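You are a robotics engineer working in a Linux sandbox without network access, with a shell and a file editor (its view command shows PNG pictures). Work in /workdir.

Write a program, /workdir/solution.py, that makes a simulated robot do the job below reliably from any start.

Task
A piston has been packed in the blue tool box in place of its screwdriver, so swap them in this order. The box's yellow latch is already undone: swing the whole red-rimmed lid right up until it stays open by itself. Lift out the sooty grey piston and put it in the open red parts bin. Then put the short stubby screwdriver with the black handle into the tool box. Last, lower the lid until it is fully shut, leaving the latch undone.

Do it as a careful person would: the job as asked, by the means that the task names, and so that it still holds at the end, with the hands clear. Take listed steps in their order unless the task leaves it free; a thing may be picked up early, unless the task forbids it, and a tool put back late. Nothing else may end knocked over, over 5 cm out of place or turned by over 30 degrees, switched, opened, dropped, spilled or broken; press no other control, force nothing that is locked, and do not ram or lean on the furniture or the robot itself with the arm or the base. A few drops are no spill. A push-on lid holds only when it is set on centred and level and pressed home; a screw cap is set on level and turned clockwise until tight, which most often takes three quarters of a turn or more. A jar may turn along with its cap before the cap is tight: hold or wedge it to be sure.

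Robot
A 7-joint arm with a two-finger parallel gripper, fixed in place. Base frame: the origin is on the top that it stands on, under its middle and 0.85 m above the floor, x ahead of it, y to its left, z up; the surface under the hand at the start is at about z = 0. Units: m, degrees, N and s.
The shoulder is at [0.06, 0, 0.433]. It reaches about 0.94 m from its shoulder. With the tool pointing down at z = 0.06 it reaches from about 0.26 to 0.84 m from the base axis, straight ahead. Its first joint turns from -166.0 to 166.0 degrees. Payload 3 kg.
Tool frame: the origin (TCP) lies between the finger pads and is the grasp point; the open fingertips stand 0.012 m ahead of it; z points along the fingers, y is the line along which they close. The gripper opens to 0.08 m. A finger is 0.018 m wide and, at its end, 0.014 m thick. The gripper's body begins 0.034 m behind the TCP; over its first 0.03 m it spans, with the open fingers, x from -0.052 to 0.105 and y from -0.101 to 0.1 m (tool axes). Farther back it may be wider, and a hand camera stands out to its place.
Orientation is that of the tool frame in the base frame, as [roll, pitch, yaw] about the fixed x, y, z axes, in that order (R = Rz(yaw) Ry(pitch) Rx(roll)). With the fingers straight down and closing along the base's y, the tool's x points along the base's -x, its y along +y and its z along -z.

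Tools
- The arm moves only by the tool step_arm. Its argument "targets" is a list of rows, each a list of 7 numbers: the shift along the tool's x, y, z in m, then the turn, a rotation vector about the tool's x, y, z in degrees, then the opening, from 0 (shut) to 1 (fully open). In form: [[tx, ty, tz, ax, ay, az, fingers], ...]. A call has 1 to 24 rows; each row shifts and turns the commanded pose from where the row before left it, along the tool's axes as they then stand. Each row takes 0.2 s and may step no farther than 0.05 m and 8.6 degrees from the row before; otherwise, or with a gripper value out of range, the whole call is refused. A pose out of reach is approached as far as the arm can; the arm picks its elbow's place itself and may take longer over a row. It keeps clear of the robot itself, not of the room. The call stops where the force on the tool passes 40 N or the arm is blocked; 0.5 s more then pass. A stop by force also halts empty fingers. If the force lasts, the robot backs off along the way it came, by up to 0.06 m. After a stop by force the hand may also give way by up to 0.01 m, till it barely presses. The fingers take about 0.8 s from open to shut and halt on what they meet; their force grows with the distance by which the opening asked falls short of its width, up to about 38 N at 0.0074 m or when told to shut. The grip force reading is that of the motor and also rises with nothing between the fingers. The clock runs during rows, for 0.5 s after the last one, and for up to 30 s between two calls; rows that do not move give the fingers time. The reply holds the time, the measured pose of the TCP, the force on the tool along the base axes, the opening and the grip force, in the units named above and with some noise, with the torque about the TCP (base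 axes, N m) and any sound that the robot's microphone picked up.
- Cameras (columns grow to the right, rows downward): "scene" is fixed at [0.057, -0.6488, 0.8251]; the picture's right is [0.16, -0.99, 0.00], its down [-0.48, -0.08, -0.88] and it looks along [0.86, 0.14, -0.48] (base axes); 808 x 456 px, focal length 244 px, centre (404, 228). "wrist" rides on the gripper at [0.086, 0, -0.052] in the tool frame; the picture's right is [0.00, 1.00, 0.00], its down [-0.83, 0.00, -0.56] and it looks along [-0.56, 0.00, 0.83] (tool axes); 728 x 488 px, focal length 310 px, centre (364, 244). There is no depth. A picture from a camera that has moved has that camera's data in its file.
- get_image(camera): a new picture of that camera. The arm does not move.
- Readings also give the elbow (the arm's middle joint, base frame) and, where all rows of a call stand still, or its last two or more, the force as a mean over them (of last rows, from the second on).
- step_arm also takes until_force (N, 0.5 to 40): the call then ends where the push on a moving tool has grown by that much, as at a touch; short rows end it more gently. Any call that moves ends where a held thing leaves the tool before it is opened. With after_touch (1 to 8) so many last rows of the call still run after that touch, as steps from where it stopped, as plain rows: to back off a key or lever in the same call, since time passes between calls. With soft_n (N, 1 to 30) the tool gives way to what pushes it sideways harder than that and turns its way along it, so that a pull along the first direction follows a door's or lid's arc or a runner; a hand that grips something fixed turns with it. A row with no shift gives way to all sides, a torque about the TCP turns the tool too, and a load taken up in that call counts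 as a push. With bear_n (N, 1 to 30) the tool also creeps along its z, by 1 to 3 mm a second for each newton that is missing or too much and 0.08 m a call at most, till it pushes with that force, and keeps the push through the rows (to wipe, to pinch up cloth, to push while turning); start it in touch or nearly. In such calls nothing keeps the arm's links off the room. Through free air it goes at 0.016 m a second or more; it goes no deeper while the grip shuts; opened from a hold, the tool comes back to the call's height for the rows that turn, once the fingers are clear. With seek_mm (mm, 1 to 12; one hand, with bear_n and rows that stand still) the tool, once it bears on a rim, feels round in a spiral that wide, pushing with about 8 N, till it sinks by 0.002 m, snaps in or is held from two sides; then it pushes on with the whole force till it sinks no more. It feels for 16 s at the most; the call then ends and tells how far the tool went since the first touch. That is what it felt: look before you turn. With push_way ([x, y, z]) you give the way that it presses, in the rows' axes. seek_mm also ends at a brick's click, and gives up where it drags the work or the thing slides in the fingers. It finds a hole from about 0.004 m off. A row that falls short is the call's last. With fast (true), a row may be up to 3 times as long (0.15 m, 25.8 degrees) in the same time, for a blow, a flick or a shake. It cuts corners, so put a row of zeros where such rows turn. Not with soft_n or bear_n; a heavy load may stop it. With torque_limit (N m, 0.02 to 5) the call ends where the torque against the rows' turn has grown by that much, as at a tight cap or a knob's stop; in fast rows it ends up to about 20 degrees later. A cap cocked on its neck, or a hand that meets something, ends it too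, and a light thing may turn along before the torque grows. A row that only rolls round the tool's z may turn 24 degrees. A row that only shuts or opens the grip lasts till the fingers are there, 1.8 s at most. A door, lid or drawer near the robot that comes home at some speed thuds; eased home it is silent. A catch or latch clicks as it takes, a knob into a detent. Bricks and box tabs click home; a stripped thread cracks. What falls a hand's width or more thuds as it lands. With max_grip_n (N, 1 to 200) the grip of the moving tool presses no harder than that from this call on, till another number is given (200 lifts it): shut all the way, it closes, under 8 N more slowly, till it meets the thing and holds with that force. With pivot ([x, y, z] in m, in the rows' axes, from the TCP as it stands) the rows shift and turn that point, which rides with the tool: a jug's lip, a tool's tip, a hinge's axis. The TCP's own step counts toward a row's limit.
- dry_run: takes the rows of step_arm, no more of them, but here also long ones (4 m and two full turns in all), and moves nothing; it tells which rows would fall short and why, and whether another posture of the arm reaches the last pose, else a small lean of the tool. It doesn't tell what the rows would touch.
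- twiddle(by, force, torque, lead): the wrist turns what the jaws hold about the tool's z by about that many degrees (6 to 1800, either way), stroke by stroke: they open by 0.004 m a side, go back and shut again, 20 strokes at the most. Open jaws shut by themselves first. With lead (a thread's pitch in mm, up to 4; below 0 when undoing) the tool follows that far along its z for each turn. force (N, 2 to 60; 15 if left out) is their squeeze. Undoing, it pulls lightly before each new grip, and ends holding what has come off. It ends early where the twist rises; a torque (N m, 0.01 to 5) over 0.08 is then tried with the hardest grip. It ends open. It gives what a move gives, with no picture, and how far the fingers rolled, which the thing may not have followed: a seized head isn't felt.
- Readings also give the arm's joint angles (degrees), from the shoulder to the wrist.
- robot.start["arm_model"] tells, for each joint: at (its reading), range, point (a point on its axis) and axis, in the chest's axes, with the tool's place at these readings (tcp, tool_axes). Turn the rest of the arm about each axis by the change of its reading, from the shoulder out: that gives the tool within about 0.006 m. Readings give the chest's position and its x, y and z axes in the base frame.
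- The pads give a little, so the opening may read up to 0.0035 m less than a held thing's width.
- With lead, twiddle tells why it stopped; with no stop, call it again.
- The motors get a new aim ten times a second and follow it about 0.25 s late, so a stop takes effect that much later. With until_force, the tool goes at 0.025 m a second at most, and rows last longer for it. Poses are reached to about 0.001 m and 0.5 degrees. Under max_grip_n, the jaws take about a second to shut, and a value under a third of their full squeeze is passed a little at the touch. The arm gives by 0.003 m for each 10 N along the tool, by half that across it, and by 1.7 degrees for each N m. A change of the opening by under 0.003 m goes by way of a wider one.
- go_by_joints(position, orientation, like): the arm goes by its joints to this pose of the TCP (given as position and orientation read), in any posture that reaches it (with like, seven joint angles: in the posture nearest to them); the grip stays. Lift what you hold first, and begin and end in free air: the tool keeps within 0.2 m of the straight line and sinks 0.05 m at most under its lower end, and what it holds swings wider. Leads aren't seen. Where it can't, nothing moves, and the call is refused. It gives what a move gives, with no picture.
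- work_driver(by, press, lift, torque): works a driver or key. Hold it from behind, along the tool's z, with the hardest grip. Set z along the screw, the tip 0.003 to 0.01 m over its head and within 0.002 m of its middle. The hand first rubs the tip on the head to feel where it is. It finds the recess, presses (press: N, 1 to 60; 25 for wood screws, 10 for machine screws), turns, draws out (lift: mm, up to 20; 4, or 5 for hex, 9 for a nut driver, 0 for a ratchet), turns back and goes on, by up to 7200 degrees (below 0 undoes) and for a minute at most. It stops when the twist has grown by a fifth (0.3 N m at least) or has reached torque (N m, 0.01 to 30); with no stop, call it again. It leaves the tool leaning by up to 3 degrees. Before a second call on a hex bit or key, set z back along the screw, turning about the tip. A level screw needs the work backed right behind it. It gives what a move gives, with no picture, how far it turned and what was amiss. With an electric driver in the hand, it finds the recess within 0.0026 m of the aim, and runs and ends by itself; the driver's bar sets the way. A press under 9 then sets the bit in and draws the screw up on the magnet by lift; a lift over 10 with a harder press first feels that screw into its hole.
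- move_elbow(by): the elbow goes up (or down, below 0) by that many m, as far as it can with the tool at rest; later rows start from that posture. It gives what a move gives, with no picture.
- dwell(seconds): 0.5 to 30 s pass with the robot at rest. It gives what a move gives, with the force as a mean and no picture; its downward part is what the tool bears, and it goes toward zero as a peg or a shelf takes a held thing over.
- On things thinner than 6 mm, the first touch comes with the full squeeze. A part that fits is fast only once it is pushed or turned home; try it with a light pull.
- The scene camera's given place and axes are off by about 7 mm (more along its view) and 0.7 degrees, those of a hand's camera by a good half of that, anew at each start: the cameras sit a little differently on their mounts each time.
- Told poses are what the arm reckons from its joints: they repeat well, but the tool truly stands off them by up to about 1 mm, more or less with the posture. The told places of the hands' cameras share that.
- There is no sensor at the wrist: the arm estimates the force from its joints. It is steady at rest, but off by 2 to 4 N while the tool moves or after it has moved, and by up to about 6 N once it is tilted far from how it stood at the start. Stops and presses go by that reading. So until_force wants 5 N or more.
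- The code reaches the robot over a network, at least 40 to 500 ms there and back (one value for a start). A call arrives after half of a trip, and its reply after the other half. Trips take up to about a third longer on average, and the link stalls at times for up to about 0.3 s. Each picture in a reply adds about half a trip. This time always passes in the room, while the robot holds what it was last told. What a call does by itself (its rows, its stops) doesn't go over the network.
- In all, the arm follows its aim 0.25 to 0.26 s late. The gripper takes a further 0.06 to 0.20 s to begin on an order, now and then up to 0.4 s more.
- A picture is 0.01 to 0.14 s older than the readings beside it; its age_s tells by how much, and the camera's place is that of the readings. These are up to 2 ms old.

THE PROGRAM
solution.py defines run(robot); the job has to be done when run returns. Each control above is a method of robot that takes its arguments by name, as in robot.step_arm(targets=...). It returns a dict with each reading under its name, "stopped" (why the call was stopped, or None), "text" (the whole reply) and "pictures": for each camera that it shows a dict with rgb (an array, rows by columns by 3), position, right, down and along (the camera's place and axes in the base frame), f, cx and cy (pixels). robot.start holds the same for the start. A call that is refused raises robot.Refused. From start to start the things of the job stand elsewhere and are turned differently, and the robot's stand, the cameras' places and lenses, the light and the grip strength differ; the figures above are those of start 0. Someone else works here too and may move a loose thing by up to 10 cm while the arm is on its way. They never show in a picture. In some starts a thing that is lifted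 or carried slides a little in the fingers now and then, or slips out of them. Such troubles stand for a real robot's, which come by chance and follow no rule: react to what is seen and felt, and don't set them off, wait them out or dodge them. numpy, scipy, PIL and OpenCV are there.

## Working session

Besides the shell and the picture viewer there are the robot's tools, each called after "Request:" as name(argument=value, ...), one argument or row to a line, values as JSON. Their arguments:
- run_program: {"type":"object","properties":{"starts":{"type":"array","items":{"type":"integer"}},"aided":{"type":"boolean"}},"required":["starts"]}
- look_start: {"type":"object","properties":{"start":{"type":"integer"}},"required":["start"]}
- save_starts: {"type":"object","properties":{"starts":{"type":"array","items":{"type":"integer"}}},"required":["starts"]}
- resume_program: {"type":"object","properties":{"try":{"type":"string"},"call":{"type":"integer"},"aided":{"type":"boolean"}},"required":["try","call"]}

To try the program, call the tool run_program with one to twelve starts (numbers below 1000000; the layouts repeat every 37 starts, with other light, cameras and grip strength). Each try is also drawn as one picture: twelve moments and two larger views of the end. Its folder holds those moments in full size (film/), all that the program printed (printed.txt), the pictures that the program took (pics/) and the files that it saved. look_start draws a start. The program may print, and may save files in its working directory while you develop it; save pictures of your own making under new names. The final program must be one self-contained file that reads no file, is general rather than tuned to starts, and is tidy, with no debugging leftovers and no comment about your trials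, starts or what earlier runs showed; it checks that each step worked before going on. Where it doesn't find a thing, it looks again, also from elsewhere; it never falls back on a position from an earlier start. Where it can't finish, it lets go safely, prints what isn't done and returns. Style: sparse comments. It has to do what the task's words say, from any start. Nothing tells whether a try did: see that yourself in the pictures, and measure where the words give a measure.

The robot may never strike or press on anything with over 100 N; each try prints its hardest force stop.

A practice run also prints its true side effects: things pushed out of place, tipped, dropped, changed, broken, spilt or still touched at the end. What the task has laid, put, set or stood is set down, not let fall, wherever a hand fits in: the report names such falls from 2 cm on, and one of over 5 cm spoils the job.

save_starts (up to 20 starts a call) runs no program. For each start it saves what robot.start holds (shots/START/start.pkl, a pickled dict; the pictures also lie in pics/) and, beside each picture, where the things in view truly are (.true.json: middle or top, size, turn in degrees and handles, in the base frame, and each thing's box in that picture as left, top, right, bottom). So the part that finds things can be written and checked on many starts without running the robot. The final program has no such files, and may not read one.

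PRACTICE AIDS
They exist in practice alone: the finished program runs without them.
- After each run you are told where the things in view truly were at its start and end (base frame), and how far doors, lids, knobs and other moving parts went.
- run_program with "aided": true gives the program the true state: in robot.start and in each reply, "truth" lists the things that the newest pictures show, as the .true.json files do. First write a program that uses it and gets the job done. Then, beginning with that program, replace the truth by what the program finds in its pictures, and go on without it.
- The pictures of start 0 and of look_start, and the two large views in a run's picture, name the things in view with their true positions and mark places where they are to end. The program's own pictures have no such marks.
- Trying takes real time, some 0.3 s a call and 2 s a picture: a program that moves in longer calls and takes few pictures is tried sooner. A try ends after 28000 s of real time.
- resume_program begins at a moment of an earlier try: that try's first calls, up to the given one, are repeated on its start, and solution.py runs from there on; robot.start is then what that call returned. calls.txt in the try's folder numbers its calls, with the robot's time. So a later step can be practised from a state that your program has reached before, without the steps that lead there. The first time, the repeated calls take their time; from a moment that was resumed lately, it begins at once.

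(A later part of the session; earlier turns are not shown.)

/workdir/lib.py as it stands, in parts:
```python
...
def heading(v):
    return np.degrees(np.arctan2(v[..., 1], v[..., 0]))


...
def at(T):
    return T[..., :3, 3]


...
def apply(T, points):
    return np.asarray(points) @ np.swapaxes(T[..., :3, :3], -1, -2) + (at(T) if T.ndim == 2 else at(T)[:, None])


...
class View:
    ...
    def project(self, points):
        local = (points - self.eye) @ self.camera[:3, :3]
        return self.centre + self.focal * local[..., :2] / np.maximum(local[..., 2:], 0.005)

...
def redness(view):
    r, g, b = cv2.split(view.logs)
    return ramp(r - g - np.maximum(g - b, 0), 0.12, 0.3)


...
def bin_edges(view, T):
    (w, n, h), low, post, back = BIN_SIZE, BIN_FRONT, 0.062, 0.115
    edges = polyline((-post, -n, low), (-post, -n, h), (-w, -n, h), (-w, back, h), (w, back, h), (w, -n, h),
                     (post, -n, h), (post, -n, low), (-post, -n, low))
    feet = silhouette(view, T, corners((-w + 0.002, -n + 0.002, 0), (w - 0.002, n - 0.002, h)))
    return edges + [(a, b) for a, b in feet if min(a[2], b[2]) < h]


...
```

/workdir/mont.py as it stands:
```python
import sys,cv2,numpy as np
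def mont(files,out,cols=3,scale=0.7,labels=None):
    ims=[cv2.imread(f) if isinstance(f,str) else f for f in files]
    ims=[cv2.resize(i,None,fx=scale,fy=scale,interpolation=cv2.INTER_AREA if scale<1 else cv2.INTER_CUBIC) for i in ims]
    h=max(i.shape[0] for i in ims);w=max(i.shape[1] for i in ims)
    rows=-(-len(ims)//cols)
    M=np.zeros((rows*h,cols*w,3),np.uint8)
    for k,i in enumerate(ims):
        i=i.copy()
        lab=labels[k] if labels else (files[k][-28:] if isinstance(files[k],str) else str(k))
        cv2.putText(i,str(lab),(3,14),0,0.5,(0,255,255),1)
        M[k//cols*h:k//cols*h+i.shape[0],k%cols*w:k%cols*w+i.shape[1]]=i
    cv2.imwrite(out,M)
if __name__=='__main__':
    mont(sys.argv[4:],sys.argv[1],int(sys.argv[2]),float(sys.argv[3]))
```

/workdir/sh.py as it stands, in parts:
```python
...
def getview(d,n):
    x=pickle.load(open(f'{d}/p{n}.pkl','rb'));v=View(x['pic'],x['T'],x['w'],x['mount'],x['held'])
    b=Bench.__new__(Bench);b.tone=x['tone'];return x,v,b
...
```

Request:
run_program(
  starts=[113,114,123,134,135,140,138,111],
)

```text
start 113: the program ran to its end; ended at 281 s after 109 calls; force stops 0; side effects: none; picture: runs/025_start113/film.png
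truly, at the start (base frame, m): tool box lid middle [0.6, 0.004, 0.096], turned to -0.0 degrees (shut 0.0, open 100.0); stubby screwdriver middle [0.798, 0.079, 0.017], turned 139.0 degrees; yellow latch middle [0.579, -0.093, 0.102], turned to 79.8 degrees (shut 0.0, open 80.0)
truly, at the end (base frame, m): tool box lid middle [0.598, -0.001, 0.096], turned to -0.0 degrees (shut 0.0, open 100.0); sooty piston middle [0.725, 0.25, 0.028], turned -96.0 degrees; parts bin top [0.77, 0.27, 0.004], turned 0.0 degrees; clear organiser cover middle [0.6, -0.001, 0.118], turned to -0.0 degrees (shut 0.0, open 85.0); left red clip middle [0.622, -0.071, 0.104], turned to -0.0 degrees (shut 0.0, open 80.0); yellow latch middle [0.577, -0.097, 0.102], turned to 79.1 degrees (shut 0.0, open 80.0); right red clip middle [0.672, -0.071, 0.104], turned to -0.0 degrees (shut 0.0, open 80.0); blue tool box middle [0.598, -0.005, 0.044], turned -1.0 degrees; new air filter middle [0.5, 0.15, 0.027], turned 4.0 degrees; open grease tin middle [0.64, 0.16, 0.018], turned 0.0 degrees; measuring jug middle [0.52, 0.3, 0.073], turned 20.0 degrees; new spark plug middle [0.33, 0.16, 0.044], turned 0.0 degrees; parts bin middle [0.77, 0.27, 0.063], turned 0.0 degrees; spark plug stand middle [0.33, 0.16, 0.011], turned 0.0 degrees
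truly, parts that move: tool box lid turns from 0 (shut) to 100 (open) degrees: -0 at the start, -0 to 100 on the way, -0 at the end; yellow latch turns from 0 (shut) to 80 (open) degrees: 79.8 at the start, 76.7 to 79.8 on the way, 79.1 at the end; clear organiser cover turns from 0 (shut) to 85 (open) degrees: -0 at the start, -0 to 0.4 on the way, -0 at the end; left red clip turns from 0 (shut) to 80 (open) degrees: -0 at the start, -0 to -0 on the way, -0 at the end; right red clip turns from 0 (shut) to 80 (open) degrees: -0 at the start, -0 to -0 on the way, -0 at the end; degreaser bottle trigger turns from 0 (shut) to 20 (open) degrees: -0 at the start, -0 to -0 on the way, -0 at the end; kitchen scale tare button slides from 0 (shut) to 2 (open) mm: -0 at the start, -0 to -0 on the way, -0 at the end

start 114: the program ran to its end; ended at 228 s after 91 calls; force stops 0; side effects: none; picture: runs/025_start114/film.png
truly, at the start (base frame, m): tool box lid middle [0.55, 0.004, 0.096], turned to -0.0 degrees (shut 0.0, open 100.0); parts bin top [0.72, 0.27, 0.004], turned 0.0 degrees; stubby screwdriver middle [0.798, -0.068, 0.017], turned 113.0 degrees; yellow latch middle [0.529, -0.093, 0.102], turned to 79.8 degrees (shut 0.0, open 80.0); left red clip middle [0.574, -0.066, 0.104], turned to -0.0 degrees (shut 0.0, open 80.0); clear organiser cover middle [0.551, 0.004, 0.118], turned to -0.0 degrees (shut 0.0, open 85.0); right red clip middle [0.624, -0.066, 0.104], turned to -0.0 degrees (shut 0.0, open 80.0)
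truly, at the end (base frame, m): tool box lid middle [0.554, 0.004, 0.096], turned to -0.0 degrees (shut 0.0, open 100.0); sooty piston middle [0.677, 0.249, 0.028], turned -84.0 degrees; parts bin top [0.72, 0.27, 0.004], turned 0.0 degrees; clear organiser cover middle [0.556, 0.003, 0.118], turned to -0.0 degrees (shut 0.0, open 85.0); left red clip middle [0.578, -0.066, 0.104], turned to 0.0 degrees (shut 0.0, open 80.0); yellow latch middle [0.533, -0.093, 0.102], turned to 79.1 degrees (shut 0.0, open 80.0); right red clip middle [0.628, -0.067, 0.104], turned to 0.0 degrees (shut 0.0, open 80.0); blue tool box middle [0.554, 0.0, 0.044], turned -1.0 degrees; open grease tin middle [0.59, 0.16, 0.018], turned 0.0 degrees; new air filter middle [0.45, 0.15, 0.027], turned 4.0 degrees; measuring jug middle [0.47, 0.3, 0.073], turned 20.0 degrees; new spark plug middle [0.28, 0.16, 0.044], turned 0.0 degrees; parts bin middle [0.72, 0.27, 0.063], turned 0.0 degrees; spark plug stand middle [0.28, 0.16, 0.011], turned 0.0 degrees
truly, parts that move: tool box lid turns from 0 (shut) to 100 (open) degrees: -0 at the start, -0 to 100 on the way, -0 at the end; yellow latch turns from 0 (shut) to 80 (open) degrees: 79.8 at the start, 77.4 to 80 on the way, 79.1 at the end; left red clip turns from 0 (shut) to 80 (open) degrees: -0 at the start, -0 to -0 on the way, 0 at the end; clear organiser cover turns from 0 (shut) to 85 (open) degrees: -0 at the start, -0 to 0.4 on the way, -0 at the end; right red clip turns from 0 (shut) to 80 (open) degrees: -0 at the start, -0 to -0 on the way, 0 at the end; kitchen scale tare button slides from 0 (shut) to 2 (open) mm: -0 at the start, -0 to -0 on the way, -0 at the end; degreaser bottle trigger turns from 0 (shut) to 20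 (open) degrees: -0 at the start, -0 to -0 on the way, -0 at the end

start 123: the program ran to its end; ended at 327 s after 126 calls; force stops 0; side effects: none; picture: runs/025_start123/film.png
truly, at the start (base frame, m): tool box lid middle [0.55, 0.004, 0.096], turned to -0.0 degrees (shut 0.0, open 100.0); stubby screwdriver middle [0.891, -0.061, 0.017], turned 141.0 degrees; clear organiser cover middle [0.551, 0.004, 0.118], turned to -0.0 degrees (shut 0.0, open 85.0); yellow latch middle [0.529, -0.093, 0.102], turned to 79.8 degrees (shut 0.0, open 80.0); left red clip middle [0.574, -0.066, 0.104], turned to -0.0 degrees (shut 0.0, open 80.0); right red clip middle [0.624, -0.066, 0.104], turned to -0.0 degrees (shut 0.0, open 80.0); blue tool box middle [0.55, 0.0, 0.044], turned 0.0 degrees
truly, at the end (base frame, m): tool box lid middle [0.548, 0.096, 0.156], turned to 100.0 degrees (shut 0.0, open 100.0); sooty piston middle [0.891, 0.172, 0.024], turned -31.0 degrees; parts bin top [0.847, 0.137, 0.004], turned 93.0 degrees; stubby screwdriver middle [0.86, 0.018, 0.016], turned 150.0 degrees; blue tool box top [0.549, 0.008, 0.004], turned 0.0 degrees; parts bin middle [0.847, 0.137, 0.063], turned 93.0 degrees; yellow latch middle [0.527, 0.119, 0.25], turned to 79.9 degrees (shut 0.0, open 80.0); clear organiser cover middle [0.549, 0.118, 0.152], turned to 0.4 degrees (shut 0.0, open 85.0); blue tool box middle [0.549, 0.004, 0.044], turned 0.0 degrees; lid middle [0.88, 0.41, 0.236], turned 10.0 degrees; open grease tin middle [0.59, 0.16, 0.018], turned 0.0 degrees
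truly, parts that move: tool box lid turns from 0 (shut) to 100 (open) degrees: -0 at the start, -0 to 100 on the way, 100 at the end; clear organiser cover turns from 0 (shut) to 85 (open) degrees: -0 at the start, -0 to 0.4 on the way, 0.4 at the end; yellow latch turns from 0 (shut) to 80 (open) degrees: 79.8 at the start, 79.6 to 80 on the way, 79.9 at the end; left red clip turns from 0 (shut) to 80 (open) degrees: -0 at the start, -0 to -0 on the way, -0 at the end; right red clip turns from 0 (shut) to 80 (open) degrees: -0 at the start, -0 to -0 on the way, -0 at the end; degreaser bottle trigger turns from 0 (shut) to 20 (open) degrees: -0 at the start, -0 to -0 on the way, -0 at the end; kitchen scale tare button slides from 0 (shut) to 2 (open) mm: -0 at the start, -0 to -0 on the way, -0 at the end; bottom right small-parts cabinet drawer slides from 0 (shut) to 125 (open) mm: 0 at the start, 0 to 0 on the way, 0 at the end
Stopped because the screwdriver cannot be gripped where it lies. Not done: put the screwdriver into the tool box; shut the lid.

start 134: the program ran to its end; ended at 264 s after 106 calls; force stops 0; side effects: none; picture: runs/025_start134/film.png
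truly, at the start (base frame, m): tool box lid middle [0.55, 0.004, 0.096], turned to -0.0 degrees (shut 0.0, open 100.0); stubby screwdriver middle [0.893, -0.017, 0.017], turned 162.0 degrees; yellow latch middle [0.529, -0.093, 0.102], turned to 79.8 degrees (shut 0.0, open 80.0); left red clip middle [0.574, -0.066, 0.104], turned to -0.0 degrees (shut 0.0, open 80.0); clear organiser cover middle [0.551, 0.004, 0.118], turned to -0.0 degrees (shut 0.0, open 85.0); right red clip middle [0.624, -0.066, 0.104], turned to -0.0 degrees (shut 0.0, open 80.0)
truly, at the end (base frame, m): tool box lid middle [0.551, 0.011, 0.096], turned to -0.0 degrees (shut 0.0, open 100.0); sooty piston middle [0.743, 0.286, 0.028], turned -152.0 degrees; clear organiser cover middle [0.553, 0.011, 0.118], turned to -0.0 degrees (shut 0.0, open 85.0); left red clip middle [0.573, -0.059, 0.104], turned to -0.0 degrees (shut 0.0, open 80.0); yellow latch middle [0.527, -0.085, 0.102], turned to 79.5 degrees (shut 0.0, open 80.0); right red clip middle [0.623, -0.061, 0.104], turned to -0.0 degrees (shut 0.0, open 80.0); blue tool box middle [0.551, 0.007, 0.044], turned -2.0 degrees; open grease tin middle [0.59, 0.16, 0.018], turned 0.0 degrees; new air filter middle [0.45, 0.15, 0.027], turned 4.0 degrees; measuring jug middle [0.47, 0.3, 0.073], turned 20.0 degrees; new spark plug middle [0.28, 0.16, 0.044], turned 0.0 degrees; spark plug stand middle [0.28, 0.16, 0.011], turned 0.0 degrees; parts bin middle [0.792, 0.25, 0.063], turned -80.0 degrees; degreaser bottle trigger middle [0.241, 0.29, 0.18], turned to -0.0 degrees (shut 0.0, open 20.0)
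truly, parts that move: tool box lid turns from 0 (shut) to 100 (open) degrees: -0 at the start, -0 to 100 on the way, -0 at the end; yellow latch turns from 0 (shut) to 80 (open) degrees: 79.8 at the start, 78.9 to 80 on the way, 79.5 at the end; left red clip turns from 0 (shut) to 80 (open) degrees: -0 at the start, -0 to -0 on the way, -0 at the end; clear organiser cover turns from 0 (shut) to 85 (open) degrees: -0 at the start, -0 to 0.4 on the way, -0 at the end; right red clip turns from 0 (shut) to 80 (open) degrees: -0 at the start, -0 to -0 on the way, -0 at the end; degreaser bottle trigger turns from 0 (shut) to 20 (open) degrees: -0 at the start, -0 to -0 on the way, -0 at the end; kitchen scale tare button slides from 0 (shut) to 2 (open) mm: -0 at the start, -0 to -0 on the way, -0 at the end

start 135: the program ran to its end; ended at 300 s after 126 calls; force stops 0; side effects: sooty piston was let fall 3 cm into its place; picture: runs/025_start135/film.png
truly, at the start (base frame, m): tool box lid middle [0.6, 0.004, 0.096], turned to -0.0 degrees (shut 0.0, open 100.0); stubby screwdriver middle [0.788, -0.068, 0.017], turned 175.0 degrees; yellow latch middle [0.579, -0.093, 0.102], turned to 79.8 degrees (shut 0.0, open 80.0); left red clip middle [0.624, -0.066, 0.104], turned to -0.0 degrees (shut 0.0, open 80.0); clear organiser cover middle [0.601, 0.004, 0.118], turned to -0.0 degrees (shut 0.0, open 85.0)
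truly, at the end (base frame, m): tool box lid middle [0.599, 0.005, 0.096], turned to -0.0 degrees (shut 0.0, open 100.0); sooty piston middle [0.834, 0.149, 0.028], turned 78.0 degrees; clear organiser cover middle [0.601, 0.005, 0.118], turned to -0.0 degrees (shut 0.0, open 85.0); left red clip middle [0.623, -0.065, 0.104], turned to -0.0 degrees (shut 0.0, open 80.0); yellow latch middle [0.578, -0.091, 0.102], turned to 79.8 degrees (shut 0.0, open 80.0); right red clip middle [0.673, -0.065, 0.104], turned to -0.0 degrees (shut 0.0, open 80.0); blue tool box middle [0.599, 0.001, 0.044], turned -1.0 degrees; new air filter middle [0.5, 0.15, 0.027], turned 4.0 degrees; open grease tin middle [0.64, 0.16, 0.018], turned 0.0 degrees; measuring jug middle [0.52, 0.3, 0.073], turned 20.0 degrees; new spark plug middle [0.33, 0.16, 0.044], turned 0.0 degrees; parts bin middle [0.905, 0.144, 0.063], turned 87.0 degrees; spark plug stand middle [0.33, 0.16, 0.011], turned 0.0 degrees
truly, parts that move: tool box lid turns from 0 (shut) to 100 (open) degrees: -0 at the start, -0 to 100 on the way, -0 at the end; yellow latch turns from 0 (shut) to 80 (open) degrees: 79.8 at the start, 79.8 to 80 on the way, 79.8 at the end; left red clip turns from 0 (shut) to 80 (open) degrees: -0 at the start, -0 to -0 on the way, -0 at the end; clear organiser cover turns from 0 (shut) to 85 (open) degrees: -0 at the start, -0 to 0.4 on the way, -0 at the end; right red clip turns from 0 (shut) to 80 (open) degrees: -0 at the start, -0 to -0 on the way, -0 at the end; kitchen scale tare button slides from 0 (shut) to 2 (open) mm: -0 at the start, -0 to -0 on the way, -0 at the end; degreaser bottle trigger turns from 0 (shut) to 20 (open) degrees: -0 at the start, -0 to -0 on the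 way, -0 at the end

start 140: the program ran to its end; ended at 353 s after 140 calls; force stops 0; side effects: none; picture: runs/025_start140/film.png
truly, at the start (base frame, m): tool box lid middle [0.55, 0.004, 0.096], turned to -0.0 degrees (shut 0.0, open 100.0); stubby screwdriver middle [0.693, 0.166, 0.017], turned -173.0 degrees; degreaser bottle trigger middle [0.241, 0.29, 0.18], turned to -0.0 degrees (shut 0.0, open 20.0); measuring jug middle [0.47, 0.3, 0.073], turned 20.0 degrees; degreaser bottle middle [0.27, 0.3, 0.112], turned 20.0 degrees; lid middle [0.59, 0.51, 0.216], turned 10.0 degrees; new air filter middle [0.45, 0.15, 0.027], turned 4.0 degrees; new spark plug middle [0.28, 0.16, 0.044], turned 0.0 degrees; clear organiser cover middle [0.551, 0.004, 0.118], turned to -0.0 degrees (shut 0.0, open 85.0); bottom right small-parts cabinet drawer middle [0.196, 0.545, 0.449], slid to 0.0 (shut 0.0, open 0.125); kitchen scale tare button middle [0.405, 0.404, 0.019], slid to -0.0 (shut 0.0, open 0.002); spark plug stand middle [0.28, 0.16, 0.011], turned 0.0 degrees; open grease tin middle [0.59, 0.16, 0.018], turned 0.0 degrees; third right small-parts cabinet drawer middle [0.196, 0.545, 0.522], slid to 0.0 (shut 0.0, open 0.125); motor oil bottle middle [0.59, 0.51, 0.112], turned 10.0 degrees; brass jet block middle [0.18, 0.22, 0.009], turned 20.0 degrees
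truly, at the end (base frame, m): tool box lid middle [0.546, 0.003, 0.096], turned to -0.0 degrees (shut 0.0, open 100.0); clear organiser cover middle [0.547, 0.003, 0.118], turned to -0.0 degrees (shut 0.0, open 85.0); left red clip middle [0.57, -0.066, 0.104], turned to -0.0 degrees (shut 0.0, open 80.0); yellow latch middle [0.525, -0.093, 0.102], turned to 79.6 degrees (shut 0.0, open 80.0); right red clip middle [0.62, -0.066, 0.104], turned to -0.0 degrees (shut 0.0, open 80.0); blue tool box middle [0.546, 0.0, 0.044], turned 0.0 degrees; new air filter middle [0.45, 0.15, 0.027], turned 4.0 degrees; open grease tin middle [0.59, 0.16, 0.018], turned 0.0 degrees; measuring jug middle [0.47, 0.3, 0.073], turned 20.0 degrees; new spark plug middle [0.28, 0.16, 0.044], turned 0.0 degrees; spark plug stand middle [0.28, 0.16, 0.011], turned 0.0 degrees
truly, parts that move: tool box lid turns from 0 (shut) to 100 (open) degrees: -0 at the start, -0 to 100 on the way, -0 at the end; degreaser bottle trigger turns from 0 (shut) to 20 (open) degrees: -0 at the start, -0 to -0 on the way, -0 at the end; clear organiser cover turns from 0 (shut) to 85 (open) degrees: -0 at the start, -0 to 0.4 on the way, -0 at the end; bottom right small-parts cabinet drawer slides from 0 (shut) to 125 (open) mm: 0 at the start, 0 to 0 on the way, 0 at the end; kitchen scale tare button slides from 0 (shut) to 2 (open) mm: -0 at the start, -0 to -0 on the way, -0 at the end; third right small-parts cabinet drawer slides from 0 (shut) to 125 (open) mm: 0 at the start, 0 to 0 on the way, 0 at the end; left red clip turns from 0 (shut) to 80 (open) degrees: -0 at the start, -0 to -0 on the way, -0 at the end; yellow latch turns from 0 (shut) to 80 (open) degrees: 79.8 at the start, 79.6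 to 80 on the way, 79.6 at the end

start 138: the program ran to its end; ended at 205 s after 94 calls; force stops 0; side effects: none; picture: runs/025_start138/film.png
truly, at the start (base frame, m): tool box lid middle [0.55, 0.004, 0.096], turned to -0.0 degrees (shut 0.0, open 100.0); parts bin top [0.72, 0.27, 0.004], turned 0.0 degrees; stubby screwdriver middle [0.849, 0.069, 0.017], turned 51.0 degrees; clear organiser cover middle [0.551, 0.004, 0.118], turned to -0.0 degrees (shut 0.0, open 85.0); left red clip middle [0.574, -0.066, 0.104], turned to -0.0 degrees (shut 0.0, open 80.0); yellow latch middle [0.529, -0.093, 0.102], turned to 79.8 degrees (shut 0.0, open 80.0); degreaser bottle trigger middle [0.241, 0.29, 0.18], turned to -0.0 degrees (shut 0.0, open 20.0); new air filter middle [0.45, 0.15, 0.027], turned 4.0 degrees; right red clip middle [0.624, -0.066, 0.104], turned to -0.0 degrees (shut 0.0, open 80.0); measuring jug middle [0.47, 0.3, 0.073], turned 20.0 degrees; blue tool box middle [0.55, 0.0, 0.044], turned 0.0 degrees; open grease tin middle [0.59, 0.16, 0.018], turned 0.0 degrees; new spark plug middle [0.28, 0.16, 0.044], turned 0.0 degrees; degreaser bottle middle [0.27, 0.3, 0.112], turned 20.0 degrees; spark plug stand middle [0.28, 0.16, 0.011], turned 0.0 degrees
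truly, at the end (base frame, m): tool box lid middle [0.545, 0.001, 0.096], turned to -0.0 degrees (shut 0.0, open 100.0); sooty piston middle [0.673, 0.251, 0.028], turned -81.0 degrees; parts bin top [0.72, 0.27, 0.004], turned 0.0 degrees; clear organiser cover middle [0.546, 0.001, 0.118], turned to -0.0 degrees (shut 0.0, open 85.0); left red clip middle [0.568, -0.069, 0.104], turned to -0.0 degrees (shut 0.0, open 80.0); yellow latch middle [0.523, -0.096, 0.102], turned to 79.4 degrees (shut 0.0, open 80.0); right red clip middle [0.618, -0.07, 0.104], turned to -0.0 degrees (shut 0.0, open 80.0); blue tool box middle [0.545, -0.003, 0.044], turned -1.0 degrees; new air filter middle [0.45, 0.15, 0.027], turned 4.0 degrees; open grease tin middle [0.59, 0.16, 0.018], turned 0.0 degrees; measuring jug middle [0.47, 0.3, 0.073], turned 20.0 degrees; new spark plug middle [0.28, 0.16, 0.044], turned 0.0 degrees; spark plug stand middle [0.28, 0.16, 0.011], turned 0.0 degrees; parts bin middle [0.72, 0.27, 0.063], turned 0.0 degrees
truly, parts that move: tool box lid turns from 0 (shut) to 100 (open) degrees: -0 at the start, -0 to 100 on the way, -0 at the end; clear organiser cover turns from 0 (shut) to 85 (open) degrees: -0 at the start, -0 to 0.4 on the way, -0 at the end; left red clip turns from 0 (shut) to 80 (open) degrees: -0 at the start, -0 to -0 on the way, -0 at the end; yellow latch turns from 0 (shut) to 80 (open) degrees: 79.8 at the start, 78.2 to 80 on the way, 79.4 at the end; degreaser bottle trigger turns from 0 (shut) to 20 (open) degrees: -0 at the start, -0 to -0 on the way, -0 at the end; right red clip turns from 0 (shut) to 80 (open) degrees: -0 at the start, -0 to -0 on the way, -0 at the end; kitchen scale tare button slides from 0 (shut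) to 2 (open) mm: -0 at the start, -0 to -0 on the way, -0 at the end

start 111: the program ran to its end; ended at 284 s after 135 calls; force stops 0; side effects: none; picture: runs/025_start111/film.png
truly, at the start (base frame, m): tool box lid middle [0.45, 0.004, 0.096], turned to -0.0 degrees (shut 0.0, open 100.0); parts bin top [0.749, 0.263, 0.004], turned -87.0 degrees; stubby screwdriver middle [0.865, 0.122, 0.017], turned 158.0 degrees; bottom right small-parts cabinet drawer middle [0.096, 0.545, 0.449], slid to 0.0 (shut 0.0, open 0.125); third right small-parts cabinet drawer middle [0.096, 0.545, 0.522], slid to 0.0 (shut 0.0, open 0.125); lid middle [0.49, 0.51, 0.216], turned 10.0 degrees; measuring jug middle [0.37, 0.3, 0.073], turned 20.0 degrees; degreaser bottle middle [0.17, 0.3, 0.112], turned 20.0 degrees; bottom third small-parts cabinet drawer middle [-0.001, 0.545, 0.449], slid to 0.0 (shut 0.0, open 0.125); new air filter middle [0.35, 0.15, 0.027], turned 4.0 degrees; new spark plug middle [0.18, 0.16, 0.044], turned 0.0 degrees; kitchen scale tare button middle [0.305, 0.404, 0.019], slid to -0.0 (shut 0.0, open 0.002); clear organiser cover middle [0.451, 0.004, 0.118], turned to -0.0 degrees (shut 0.0, open 85.0)
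truly, at the end (base frame, m): tool box lid middle [0.449, 0.092, 0.156], turned to 100.0 degrees (shut 0.0, open 100.0); sooty piston middle [0.838, 0.29, 0.024], turned 178.0 degrees; stubby screwdriver middle [0.865, 0.122, 0.017], turned 158.0 degrees; blue tool box top [0.449, 0.004, 0.004], turned 0.0 degrees; yellow latch middle [0.428, 0.115, 0.25], turned to 80.0 degrees (shut 0.0, open 80.0); clear organiser cover middle [0.45, 0.114, 0.152], turned to 0.4 degrees (shut 0.0, open 85.0); new air filter middle [0.35, 0.15, 0.027], turned 4.0 degrees; measuring jug middle [0.37, 0.3, 0.073], turned 20.0 degrees; new spark plug middle [0.18, 0.16, 0.044], turned 0.0 degrees; degreaser bottle middle [0.17, 0.3, 0.112], turned 20.0 degrees; spark plug stand middle [0.18, 0.16, 0.011], turned 0.0 degrees; open grease tin middle [0.49, 0.16, 0.018], turned 0.0 degrees; blue tool box middle [0.449, 0.0, 0.044], turned 0.0 degrees; brass jet block middle [0.08, 0.22, 0.009], turned 20.0 degrees; lid middle [0.49, 0.51, 0.216], turned 10.0 degrees; motor oil bottle middle [0.49, 0.51, 0.112], turned 10.0 degrees
truly, parts that move: tool box lid turns from 0 (shut) to 100 (open) degrees: -0 at the start, -0 to 100 on the way, 100 at the end; bottom right small-parts cabinet drawer slides from 0 (shut) to 125 (open) mm: 0 at the start, 0 to 0 on the way, 0 at the end; third right small-parts cabinet drawer slides from 0 (shut) to 125 (open) mm: 0 at the start, 0 to 0 on the way, 0 at the end; bottom third small-parts cabinet drawer slides from 0 (shut) to 125 (open) mm: 0 at the start, 0 to 0 on the way, 0 at the end; kitchen scale tare button slides from 0 (shut) to 2 (open) mm: -0 at the start, -0 to -0 on the way, -0 at the end; clear organiser cover turns from 0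 (shut) to 85 (open) degrees: -0 at the start, -0 to 0.4 on the way, 0.4 at the end; left red clip turns from 0 (shut) to 80 (open) degrees: -0 at the start, -0 to -0 on the way, -0 at the end; right red clip turns from 0 (shut) to 80 (open) degrees: -0 at the start, -0 to -0 on the way, -0 at the end
Stopped because the lid would not stay where it was put. Not done: put the piston into the parts bin; put the screwdriver into the tool box; shut the lid.
```

```bash
cd /workdir; python sm.py 025; echo; grep -v "^chest\|^elbow:\|^joint\|grey\|grip_\|torque\| elbow \|  way" runs/025_start123/log.txt | cut -c1-150 | tail -50
```

```text
025_start111 pick-p@11 w39.6 STOP@130:clock: 130.5 SETBACK:a thing slipped out way313.0@36 STOP@267:clock: 266.9 SETBACK:the arm was stopped STOP@269:clock: 268.6 way46.3@36 STOP@270:clock: 269.7 STOP@271:clock: 271.4 way46.3@36 STOP@272:clock: 272.4 STOP@274:clock: 274.1 way46.3@36 STOP@275:clock: 275.2 STOP@277:clock: 276.9 way46.3@36 STOP@278:clock: 277.9 STOP@280:clock: 279.6 way46.3@36 STOP@281:clock: 280.6 STOP@282:clock: 282.3 STOP@284:clock: 284.0 Stopped because the lid would not stay where it was put. Not done: put the piston into the parts bin; put the screwdriver into the tool box; shut the lid.
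025_start113 pick-s@8 w35.4 ASIDE pick-p@13 w39.7 put.80(0 -1 0.2) pick-s@16 w34.8 put.71(-0 1 0.1) 
025_start114 pick-p@11 w39.6 put.79(1 -3 0.3) pick-s@14 w34.9 put.69(-0 -0 0.0) way37.6@15 
025_start123 pick-p@11 w39.0 put.74(-0 -0 0.3) STOP@138:clock: 137.8 SETBACK:a thing slipped out pick-s@24 w0.0 SETBACK:the fingers closed on Stopped because the screwdriver cannot be gripped where it lies. Not done: put the screwdriver into the tool box; shut the lid.
025_start134 pick-s@8 w5.6 ASIDE pick-p@13 w39.2 put.74(1 -2 -0.6) pick-s@16 w34.8 put.68(0 3 0.2) STOP@220:clock: 219.6 short(-0 1 7 F-0 -1 -1) STOP@223:clock: 223.2 FEEL 0.0073 0.0065 way91.5@17 
025_start135 pick-p@11 w38.5 put.50(-1 -1 0.8) FEEL 0.0421 -0.0072 pick-s@14 w0.0 SETBACK:the fingers closed on pick-s@18 w5.0 ASIDE pick-s@20 w34.9 put.74(0 1 0.1) 
025_start138 pick-p@14 w39.4 put.83(-1 -0 0.3) pick-s@17 w36.8 put.70(0 2 0.2) 
025_start140 pick-p@11 STOP@106:clock: 106.5 short(1 -0 27 F-2 1 -1) SETBACK:the hand met something pick-p@15 w42.0 put.75(2 1 0.4) pick-s@18 w35.8 ASIDE STOP@255:clock: 255.3 pick-s@20 w35.0 put.61(-3 5 1.1) 

153 bin 0.4666 0.8653 0.8651 0.6731 0.6424
157 look 16 0.5481 -0.0132 0.3004 90.6
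157 shut 0.3580 0.3761
157 open 1.1 0.9271
157 box 0.5478 0.0065 0.0000 0.4267 100.0
162 look 17 0.8235 0.1730 0.3108 120.4
166 look 18 0.8369 0.2050 0.3099 150.3
172 look 19 0.4942 0.0367 0.3098 150.3
177 look 20 0.7897 0.1716 0.3098 150.4
181 look 21 0.8141 0.0393 0.3103 150.4
185 look 22 0.7722 0.2377 0.3110 150.3
188 look 23 0.7850 0.2159 0.3099 150.4
188   search 19.5 0.0000 19.6 0.8972 -0.0714 0.0225 164.3 -1.9 -32.2
188   search 17.7 0.0000 17.9 0.8958 -0.0737 0.0219 165.3 -3.4 -31.0
188   search 2.9 0.0000 10.7 0.8717 -0.0435 0.0195 141.0 -2.4 -15.7
203 look 24 0.8667 -0.0431 0.1566 141.0
203 pick screwdriver 0.0007 -0.0003 0.0000 1.2 0.9097 -0.0754 0.0165 139.4
214 lowered -0.0001 -0.0005 -0.0003 -0.9000 0.0000 -1.1
215 gripped 0.0000 0.0465 -0.0000 0.0143 -0.9720 0.0000 -0.2348 -1.0 0.5000 -1.6
215 SETBACK the fingers closed on nothing
225 look 25 0.7957 0.1800 0.3096 141.2
225 bin 0.3963 0.3883 0.4763 0.4524 0.3776
227 look 26 0.6694 0.1527 0.3102 141.2
227 bin 0.4856 0.4053 0.4719 0.4903 0.3932
231 look 27 0.5477 -0.0140 0.3001 90.5
231 shut 0.3816 0.2544
231 open 1.1 0.9263
231 box 0.5480 0.0068 0.0000 0.4000 100.0
235 look 28 0.8660 -0.0324 0.3104 135.2
238 look 29 0.8364 0.0493 0.3097 135.5
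242 look 30 0.6467 0.1186 0.3104 135.6
245 look 31 0.4939 0.0372 0.3098 150.4
250 look 32 0.7513 0.1455 0.3089 150.3
254 look 33 0.8139 0.0401 0.3099 150.3
259 look 34 0.7722 0.2393 0.3103 150.2
263 look 35 0.5917 0.2574 0.3092 150.2
267 look 36 0.3719 0.2163 0.3095 150.2
273 look 37 0.5116 0.4008 0.3094 165.3
276 look 38 0.3558 0.1927 0.3091 135.2
281 look 39 0.3823 0.0158 0.3095 75.5
286 look 40 0.6629 -0.0326 0.3090 75.5
293 look 41 0.8856 -0.0985 0.3098 165.6
296 look 42 0.8617 -0.0175 0.3097 165.4
296   search 23.2 8.7 18.8 0.8843 0.0117 0.0233 151.2 -19.2 -33.4
296   search 22.9 8.7 21.9 0.8852 0.0118 0.0247 151.8 -19.5 -33.7
296   search 23.0 9.6 -11.3 0.8331 0.0333 0.0270 -30.6 -2.4 0.1748
296   search 22.3 17.6 -0.0000 0.8961 -0.0357 0.0574 -4.8 1.3 -21.8
296   search 23.7 9.6 -0.0000 0.8840 0.0082 0.0279 -32.8 -16.6 -21.1
296   search 24.3 8.8 -0.0000 0.8779 0.0002 0.0298 -34.4 -21.5 -18.9
296   search 19.1 5.3 40.0 0.8353 0.0349 0.0226 155.9 -12.7 -6.2
```

```bash
cd /workdir && grep -v "^chest\|grey\|grip_\|torque" runs/025_start111/log.txt | cut -c1-200 | sed -n '45,150p'
```

```text
84   way 2.8 0.3100
98 elbow 14.2 1.9
100 elbow 14.2 5.8
101 elbow 14.2 13.3
101 look 11 0.4476 -0.0090 0.1743 85.5
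101 pick piston 0.0000 0.0012 0.0000 0.0000 0.4471 -0.0081 0.0275 5.1
110 lowered -0.0002 -0.0002 0.0006 0.0000 -0.4000 1.6
112 gripped 0.0396 -0.0005 -0.0000 0.0098 0.0244 0.0000 -0.9997 0.4000 0.6000 2.3
114   search 0.6120 0.0000 0.0000 0.7299 0.2929 0.0419 -86.4 18.6 4.7
114   way 2.5 0.2000
120 elbow 0.0000 5.4
122 elbow 0.0000 2.4
123 elbow 0.0000 0.0704
130 STOP clock: 130.5
position: [0.7311, 0.2886, 0.1991]
orientation: [-176.0, -18.6, 93.1]
wrist_force: [-1.9, 0.7, 1.1]
joint angles: [28.4, 49.1, -11.6, 80.6, 34.8, 54.4, 85.6]
elbow: [0.3238, 0.1238, 0.5791]
joints allow a turn about the tool's z of: [40.0, -330.0]
stopped in row 1: the held thing left the tool; the commanded pose is now the measured one 0.0011 -0.0001 0.0013
132 SETBACK a thing slipped out of the fingers
134   way 2.6 0.3100
136 elbow 0.0000 -0.0439
137 look 12 0.7546 0.1997 0.3094 -86.2
137 bin 0.4173 0.6648 0.5643 0.8699 0.8673
137   way 3.1 0.3100
139 look 13 0.6776 0.1364 0.3102 -86.2
139 bin 0.4788 0.6395 0.5970 0.8459 0.8458
139   way 7.2 0.3100
146 look 14 0.4469 -0.0214 0.2995 90.1
146 shut 0.4215 0.3153
146 open 1.1 0.9439
146 box 0.4465 -0.0019 0.0000 0.0000 100.0
146   way 3.1 0.3100
152 elbow 0.0000 0.2705
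152 look 15 0.6882 0.3320 0.3105 135.0
152   way 3.7 0.3100
156 look 16 0.7833 0.3169 0.3105 150.2
156   way 3.3 0.3100
161 look 17 0.4152 0.0521 0.3098 119.8
161   way 3.5 0.3100
167 look 18 0.7167 0.3178 0.3104 119.7
167   way 3.3 0.3100
171 look 19 0.7357 0.0510 0.3099 119.9
171   way 3.1 0.3100
175 look 20 0.6952 0.2517 0.3103 119.9
175   way 3.2 0.3100
179 look 21 0.5147 0.2721 0.3110 119.9
179   way 3.4 0.3100
185 elbow 0.0000 0.1645
185 look 22 0.2890 0.1994 0.3100 89.9
185   way 3.3 0.3100
187 look 23 0.3265 0.2393 0.3101 89.9
187   way 3.1 0.3100
190 look 24 0.3981 0.2112 0.3099 89.8
190   way 3.7 0.3100
196 elbow 0.0000 0.0989
196 look 25 0.3592 -0.0242 0.3098 29.9
196   way 3.2 0.3100
200 look 26 0.3533 0.2080 0.3097 44.6
200   way 3.1 0.3100
205 elbow 0.0000 0.3632
205 look 27 0.2575 0.2262 0.3095 29.8
205   way 3.2 0.3100
212 elbow 0.0000 0.0603
212 look 28 0.5999 -0.0714 0.3098 29.8
212   way 3.2 0.3100
218 elbow 0.0000 0.7504
218 look 29 0.7403 0.3017 0.3104 119.8
218   way 3.1 0.3100
223 elbow 0.0000 2.2
223 look 30 0.8174 0.2752 0.3102 150.0
223   way 3.1 0.3100
228 look 31 0.4426 0.0021 0.3099 134.8
228   way 3.1 0.3100
234 look 32 0.7445 0.2682 0.3105 134.6
234   way 3.1 0.3100
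238 look 33 0.7637 0.0024 0.3099 134.7
238   way 3.1 0.3100
242 look 34 0.7235 0.2020 0.3107 134.6
242   way 3.1 0.3100
246 look 35 0.5436 0.2207 0.3103 134.7
246   way 3.1 0.3100
252 elbow 0.0000 0.0044
252 look 36 0.3098 0.1648 0.3098 104.9
252   search 0.7345 0.0000 0.0000 0.7067 0.2955 0.0418 -79.8 17.4 6.1
252   search 2.5 0.0000 -55.0 0.2993 0.1461 0.0234 -0.9891 -4.4 -29.0
252   search 1.8 0.0000 0.0000 0.3065 0.1486 0.0229 -179.4 -5.7 -37.0
252   way 313.0 0.3100
267 STOP clock: 266.9
position: [0.291, 0.1656, 0.232]
orientation: [158.7, -0.1, 55.9]
wrist_force: [-0.3, 0.4, 0.8]
joint angles: [75.8, -24.9, -42.6, 173.8, -69.4, 39.3, -139.9]
elbow: [0.095, -0.0889, 0.7451]
out of reach, approached as far as the arm can: row 19 (row 19: the arm would meet the robot's body; short by 0.002 m and 3.0 degrees)
joints allow a turn about the tool's z of: [260.0, 0.0]
267 SETBACK the arm was stopped
269 STOP clock: 268.6
position: [0.2911, 0.1656, 0.232]
orientation: [158.7, -0.1, 55.8]
wrist_force: [-0.1, 0.5, 0.9]
joint angles: [75.8, -24.9, -42.5, 173.8, -69.3, 39.3, -139.9]
elbow: [0.095, -0.0889, 0.7451]
out of reach, approached as far as the arm can: row 1 (row 1: the arm would meet the robot's body; short by 0.009 m and 0.0 degrees)
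```

```bash
cd /workdir && cat sh.py; grep "look\|grey" runs/025_start111/log.txt | sed -n '/look 15/,$p' | cut -c1-150 | sed -n '1,13p;43,48p;64,70p'; python sh.py 025_start111 15 16 16g 30 30g 36
```

```text
import sys,pickle
from lib import *
from mont import mont
def getview(d,n):
    x=pickle.load(open(f'{d}/p{n}.pkl','rb'));v=View(x['pic'],x['T'],x['w'],x['mount'],x['held'])
    b=Bench.__new__(Bench);b.tone=x['tone'];return x,v,b
if __name__=='__main__':
    import glob
    d=glob.glob('runs/'+sys.argv[1])[-1];ims=[];lab=[]
    for n in sys.argv[2:]:
        x,v,b=getview(d,n.rstrip('g'))
        im=x['pic']['rgb'][:,:,::-1].copy()
        if n[-1]=='g': im=np.dstack([b.greyness(v)*255]*2+[255-v.clear*255+v.clear*b.greyness(v)*255]).astype(np.uint8)
        ims.append(im);lab.append(n)
    mont(ims,'v/m1.png',min(3,len(ims)),.6,lab)
152 look 15 0.6882 0.3320 0.3105 135.0
152   grey piston 0.8368 0.2866 0.0240 87.9 0.90 | 0.8323 0.2826 0.0275 32.7 0.64 | 0.5193 0.1655 0.0200 137.7 0.43 |
152   grey screwdriver 0.8391 0.2914 0.0205 -76.0 0.77 | 0.5004 0.0834 0.0165 -13.4 0.44 | 0.5399 0.0472 0.0205 47.9 0.39 |
156 look 16 0.7833 0.3169 0.3105 150.2
156   grey piston 0.8367 0.2869 0.0240 86.7 0.76 | 0.8349 0.2827 0.0275 -15.6 0.65 | 0.8210 0.3744 0.0235 -30.6 0.37 |
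156   grey screwdriver 0.8332 0.2828 0.0205 90.7 0.73 | 0.8372 0.2658 0.0205 110.1 0.47 | 0.7211 0.3744 0.0165 -5.1 0.44 |
161 look 17 0.4152 0.0521 0.3098 119.8
161   grey piston 0.5045 -0.1561 0.0200 1.2 0.48 | 0.4669 -0.1650 0.0200 101.7 0.38 | 0.4871 -0.1570 0.0235 14.7 0.32 |
161   grey screwdriver 0.5011 -0.1547 0.0165 14.5 0.51 | 0.5191 -0.1535 0.0165 168.2 0.44 | 0.4651 -0.1687 0.0165 124.6 0.33 |
167 look 18 0.7167 0.3178 0.3104 119.7
167   grey piston 0.8367 0.2867 0.0240 88.5 0.87 | 0.8336 0.2831 0.0275 33.3 0.62 | 0.5211 0.1597 0.0200 127.5 0.46 |
167   grey screwdriver 0.8395 0.2926 0.0205 -77.6 0.77 | 0.8388 0.2720 0.0205 -76.4 0.51 | 0.5378 0.0504 0.0205 28.0 0.39 |
171 look 19 0.7357 0.0510 0.3099 119.9
218 look 29 0.7403 0.3017 0.3104 119.8
218   grey piston 0.8371 0.2869 0.0240 87.3 0.86 | 0.8342 0.2831 0.0275 27.3 0.68 | 0.5404 0.0667 0.0240 115.8 0.49 |
218   grey screwdriver 0.8381 0.2928 0.0205 -75.8 0.74 | 0.8392 0.2741 0.0205 -76.1 0.52 | 0.5357 0.0513 0.0205 24.0 0.47 |
223 look 30 0.8174 0.2752 0.3102 150.0
223   grey piston 0.8307 0.2833 0.0275 -14.7 0.68 | 0.8351 0.2875 0.0240 81.3 0.68 | 0.8937 0.3835 0.0235 1.8 0.00 |
223   grey screwdriver 0.8326 0.2935 0.0205 -92.1 0.75 | 0.8338 0.2710 0.0205 102.6 0.50 | 0.9341 0.3140 0.0165 176.9 0.46 |
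252 look 36 0.3098 0.1648 0.3098 104.9
252   grey piston 0.3050 0.1472 0.0200 95.7 0.81 | 0.3032 0.1449 0.0235 24.3 0.63 | 0.1903 0.1679 0.0200 178.5 0.51 |
252   grey screwdriver 0.2998 0.1526 0.0165 -89.8 0.64 | 0.3402 0.2583 0.0165 -18.4 0.46 | 0.1996 0.1659 0.0165 -83.0 0.45 |
```

View /workdir/v/m1.png

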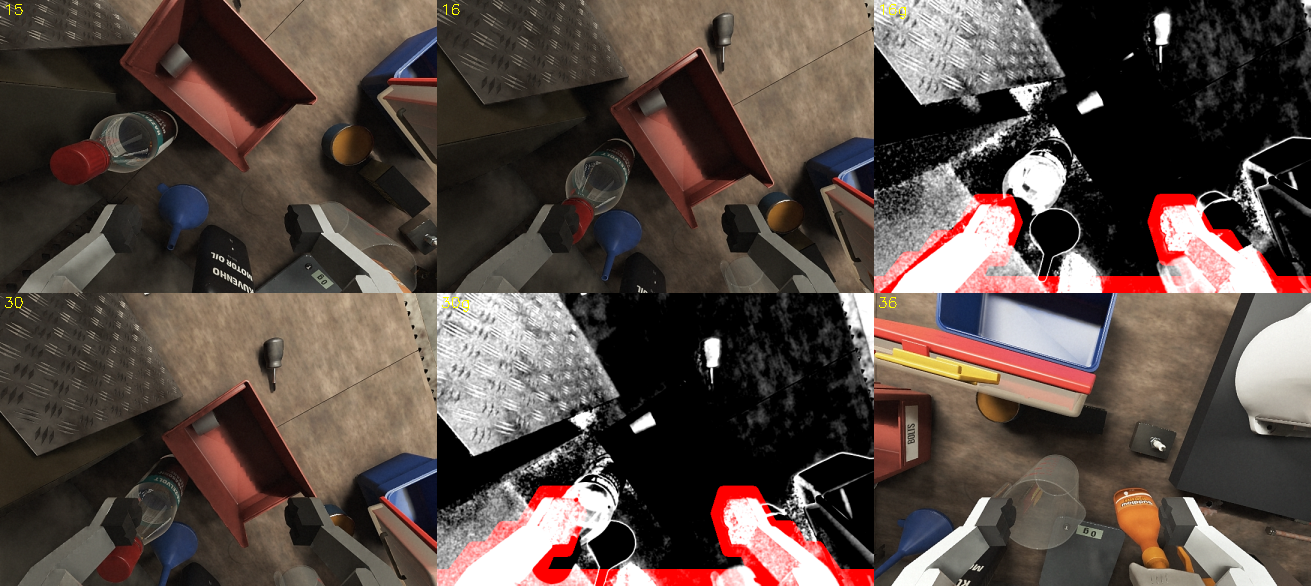

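```bash
cd /workdir && grep "look\|grey" runs/025_start123/log.txt | sed -n '/look 17/,$p' | cut -c1-110 | grep -v "look 3[1-9]" | awk '/look/{print;next} {print $1,$3,$4,$5,$6,$7,$8}' | sed -n '1,40p;56,80p'; python sh.py 025_start123 17 18 25 28 28g 29
```

```text
162 look 17 0.8235 0.1730 0.3108 120.4
162 piston 0.8906 0.1740 0.0240 59.4 0.81
162 screwdriver 0.8952 0.1771 0.0205 -125.4 0.72
166 look 18 0.8369 0.2050 0.3099 150.3
166 piston 0.8900 0.1729 0.0240 58.8 0.74
166 screwdriver 0.8944 0.1748 0.0205 -121.3 0.73
172 look 19 0.4942 0.0367 0.3098 150.3
172 piston 0.2799 0.1539 0.0200 -2.7 0.55
172 screwdriver 0.2561 0.1564 0.0165 113.8 0.47
177 look 20 0.7897 0.1716 0.3098 150.4
177 piston 0.8908 0.1741 0.0240 58.2 0.76
177 screwdriver 0.8912 0.1693 0.0205 53.7 0.72
181 look 21 0.8141 0.0393 0.3103 150.4
181 piston 0.8903 0.1737 0.0240 59.7 0.87
181 screwdriver 0.8876 0.1703 0.0205 42.8 0.70
185 look 22 0.7722 0.2377 0.3110 150.3
185 piston 0.8900 0.1729 0.0240 59.4 0.69
185 screwdriver 0.8915 0.1663 0.0205 53.3 0.72
188 look 23 0.7850 0.2159 0.3099 150.4
188 piston 0.8895 0.1729 0.0240 59.1 0.70
188 screwdriver 0.8954 0.1745 0.0205 -119.5 0.70
203 look 24 0.8667 -0.0431 0.1566 141.0
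203 screwdriver 0.9097 -0.0754 0.0165 139.4 0.76
203 piston 0.9067 -0.0733 0.0235 -3.3 0.60
225 look 25 0.7957 0.1800 0.3096 141.2
227 look 26 0.6694 0.1527 0.3102 141.2
231 look 27 0.5477 -0.0140 0.3001 90.5
235 look 28 0.8660 -0.0324 0.3104 135.2
235 screwdriver 0.8807 0.0060 0.0165 152.1 0.74
235 piston 0.8822 0.0072 0.0235 29.7 0.61
238 look 29 0.8364 0.0493 0.3097 135.5
238 screwdriver 0.8725 0.0077 0.0165 -18.2 0.55
238 piston 0.8508 0.0437 0.0240 3.9 0.54
242 look 30 0.6467 0.1186 0.3104 135.6
242 screwdriver     
242 piston     
245 screwdriver 0.2554 0.1568 0.0165 113.5 0.47
245 piston 0.2823 0.1547 0.0200 175.2 0.56
250 screwdriver 0.5167 0.3573 0.0165 140.3 0.46
250 piston 0.6201 0.1530 0.0200 108.6 0.47
286 screwdriver 0.8820 0.0066 0.0165 156.1 0.79
286 piston 0.8693 0.0073 0.0200 168.3 0.62
293 look 41 0.8856 -0.0985 0.3098 165.6
293 screwdriver 0.8810 0.0072 0.0165 153.9 0.73
293 piston 0.8803 0.0081 0.0235 28.8 0.61
296 look 42 0.8617 -0.0175 0.3097 165.4
296 screwdriver 0.8820 0.0058 0.0205 152.6 0.65
296 piston 0.8817 0.0091 0.0275 33.3 0.64
```

View /workdir/v/m1.png

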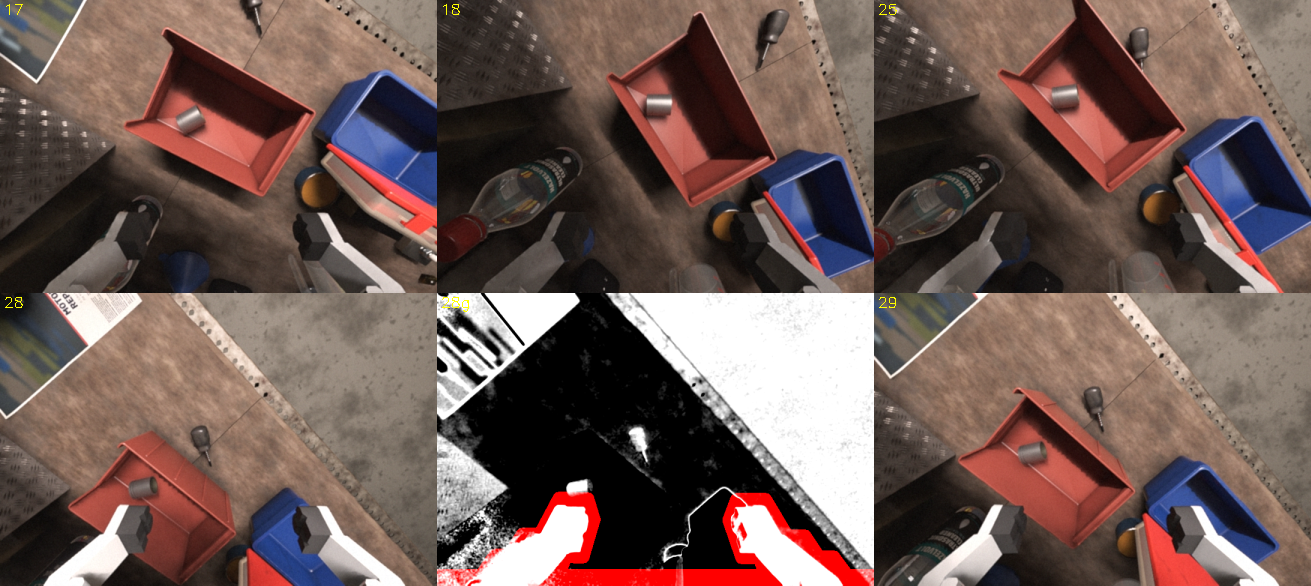

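```bash
cd /workdir && cat > t_b3.py <<'EOF'
from sh import *
import lib
d='runs/025_start123'
for n in (24,25,27,42):
    x,v,b=getview(d,n);print(n,at(x['bin']).round(3),round(heading(x['bin'][:3,0]),1))
ims=[]
for n in (25,26):
    x,v,b=getview(d,n);im=x['pic']['rgb'][:,:,::-1].copy()
    for T,c in((getview(d,24)[0]['bin'],(0,255,0)),(getview(d,27)[0]['bin'],(255,255,0))):
        for a,e in bin_edges(v,T):
            p=v.project(apply(T,np.array([a,e]))).round().astype(int);cv2.line(im,tuple(p[0].tolist()),tuple(p[1].tolist()),c,1)
    ims+=[im,np.dstack([redness(v)*255]*3).astype(np.uint8)]
mont(ims,'v/m1.png',2,.8,['25','r','26','r'])
EOF
python t_b3.py; grep -h " bin " runs/01[3-9]_*/log.txt runs/02*/log.txt | awk '{m=$4;for(i=5;i<=7;i++)if($i>m)m=$i; printf "%.2f\n",m}' | sort -n | uniq -c | tr '\n' ';'
```

```text
24 [0.844 0.141 0.   ] 92.8
25 [0.844 0.141 0.   ] 92.8
27 [0.805 0.115 0.   ] -176.6
42 [0.805 0.115 0.   ] -176.6
      1 0.33;      1 0.48;      1 0.49;      3 0.77;      2 0.78;      9 0.79;      9 0.80;     12 0.81;      6 0.82;      6 0.83;      8 0.84;     15 0.85;     15 0.86;     17 0.87;     26 0.88;     23 0.89;     26 0.90;     10 0.91;     14 0.92;     13 0.93;      4 0.94;
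```

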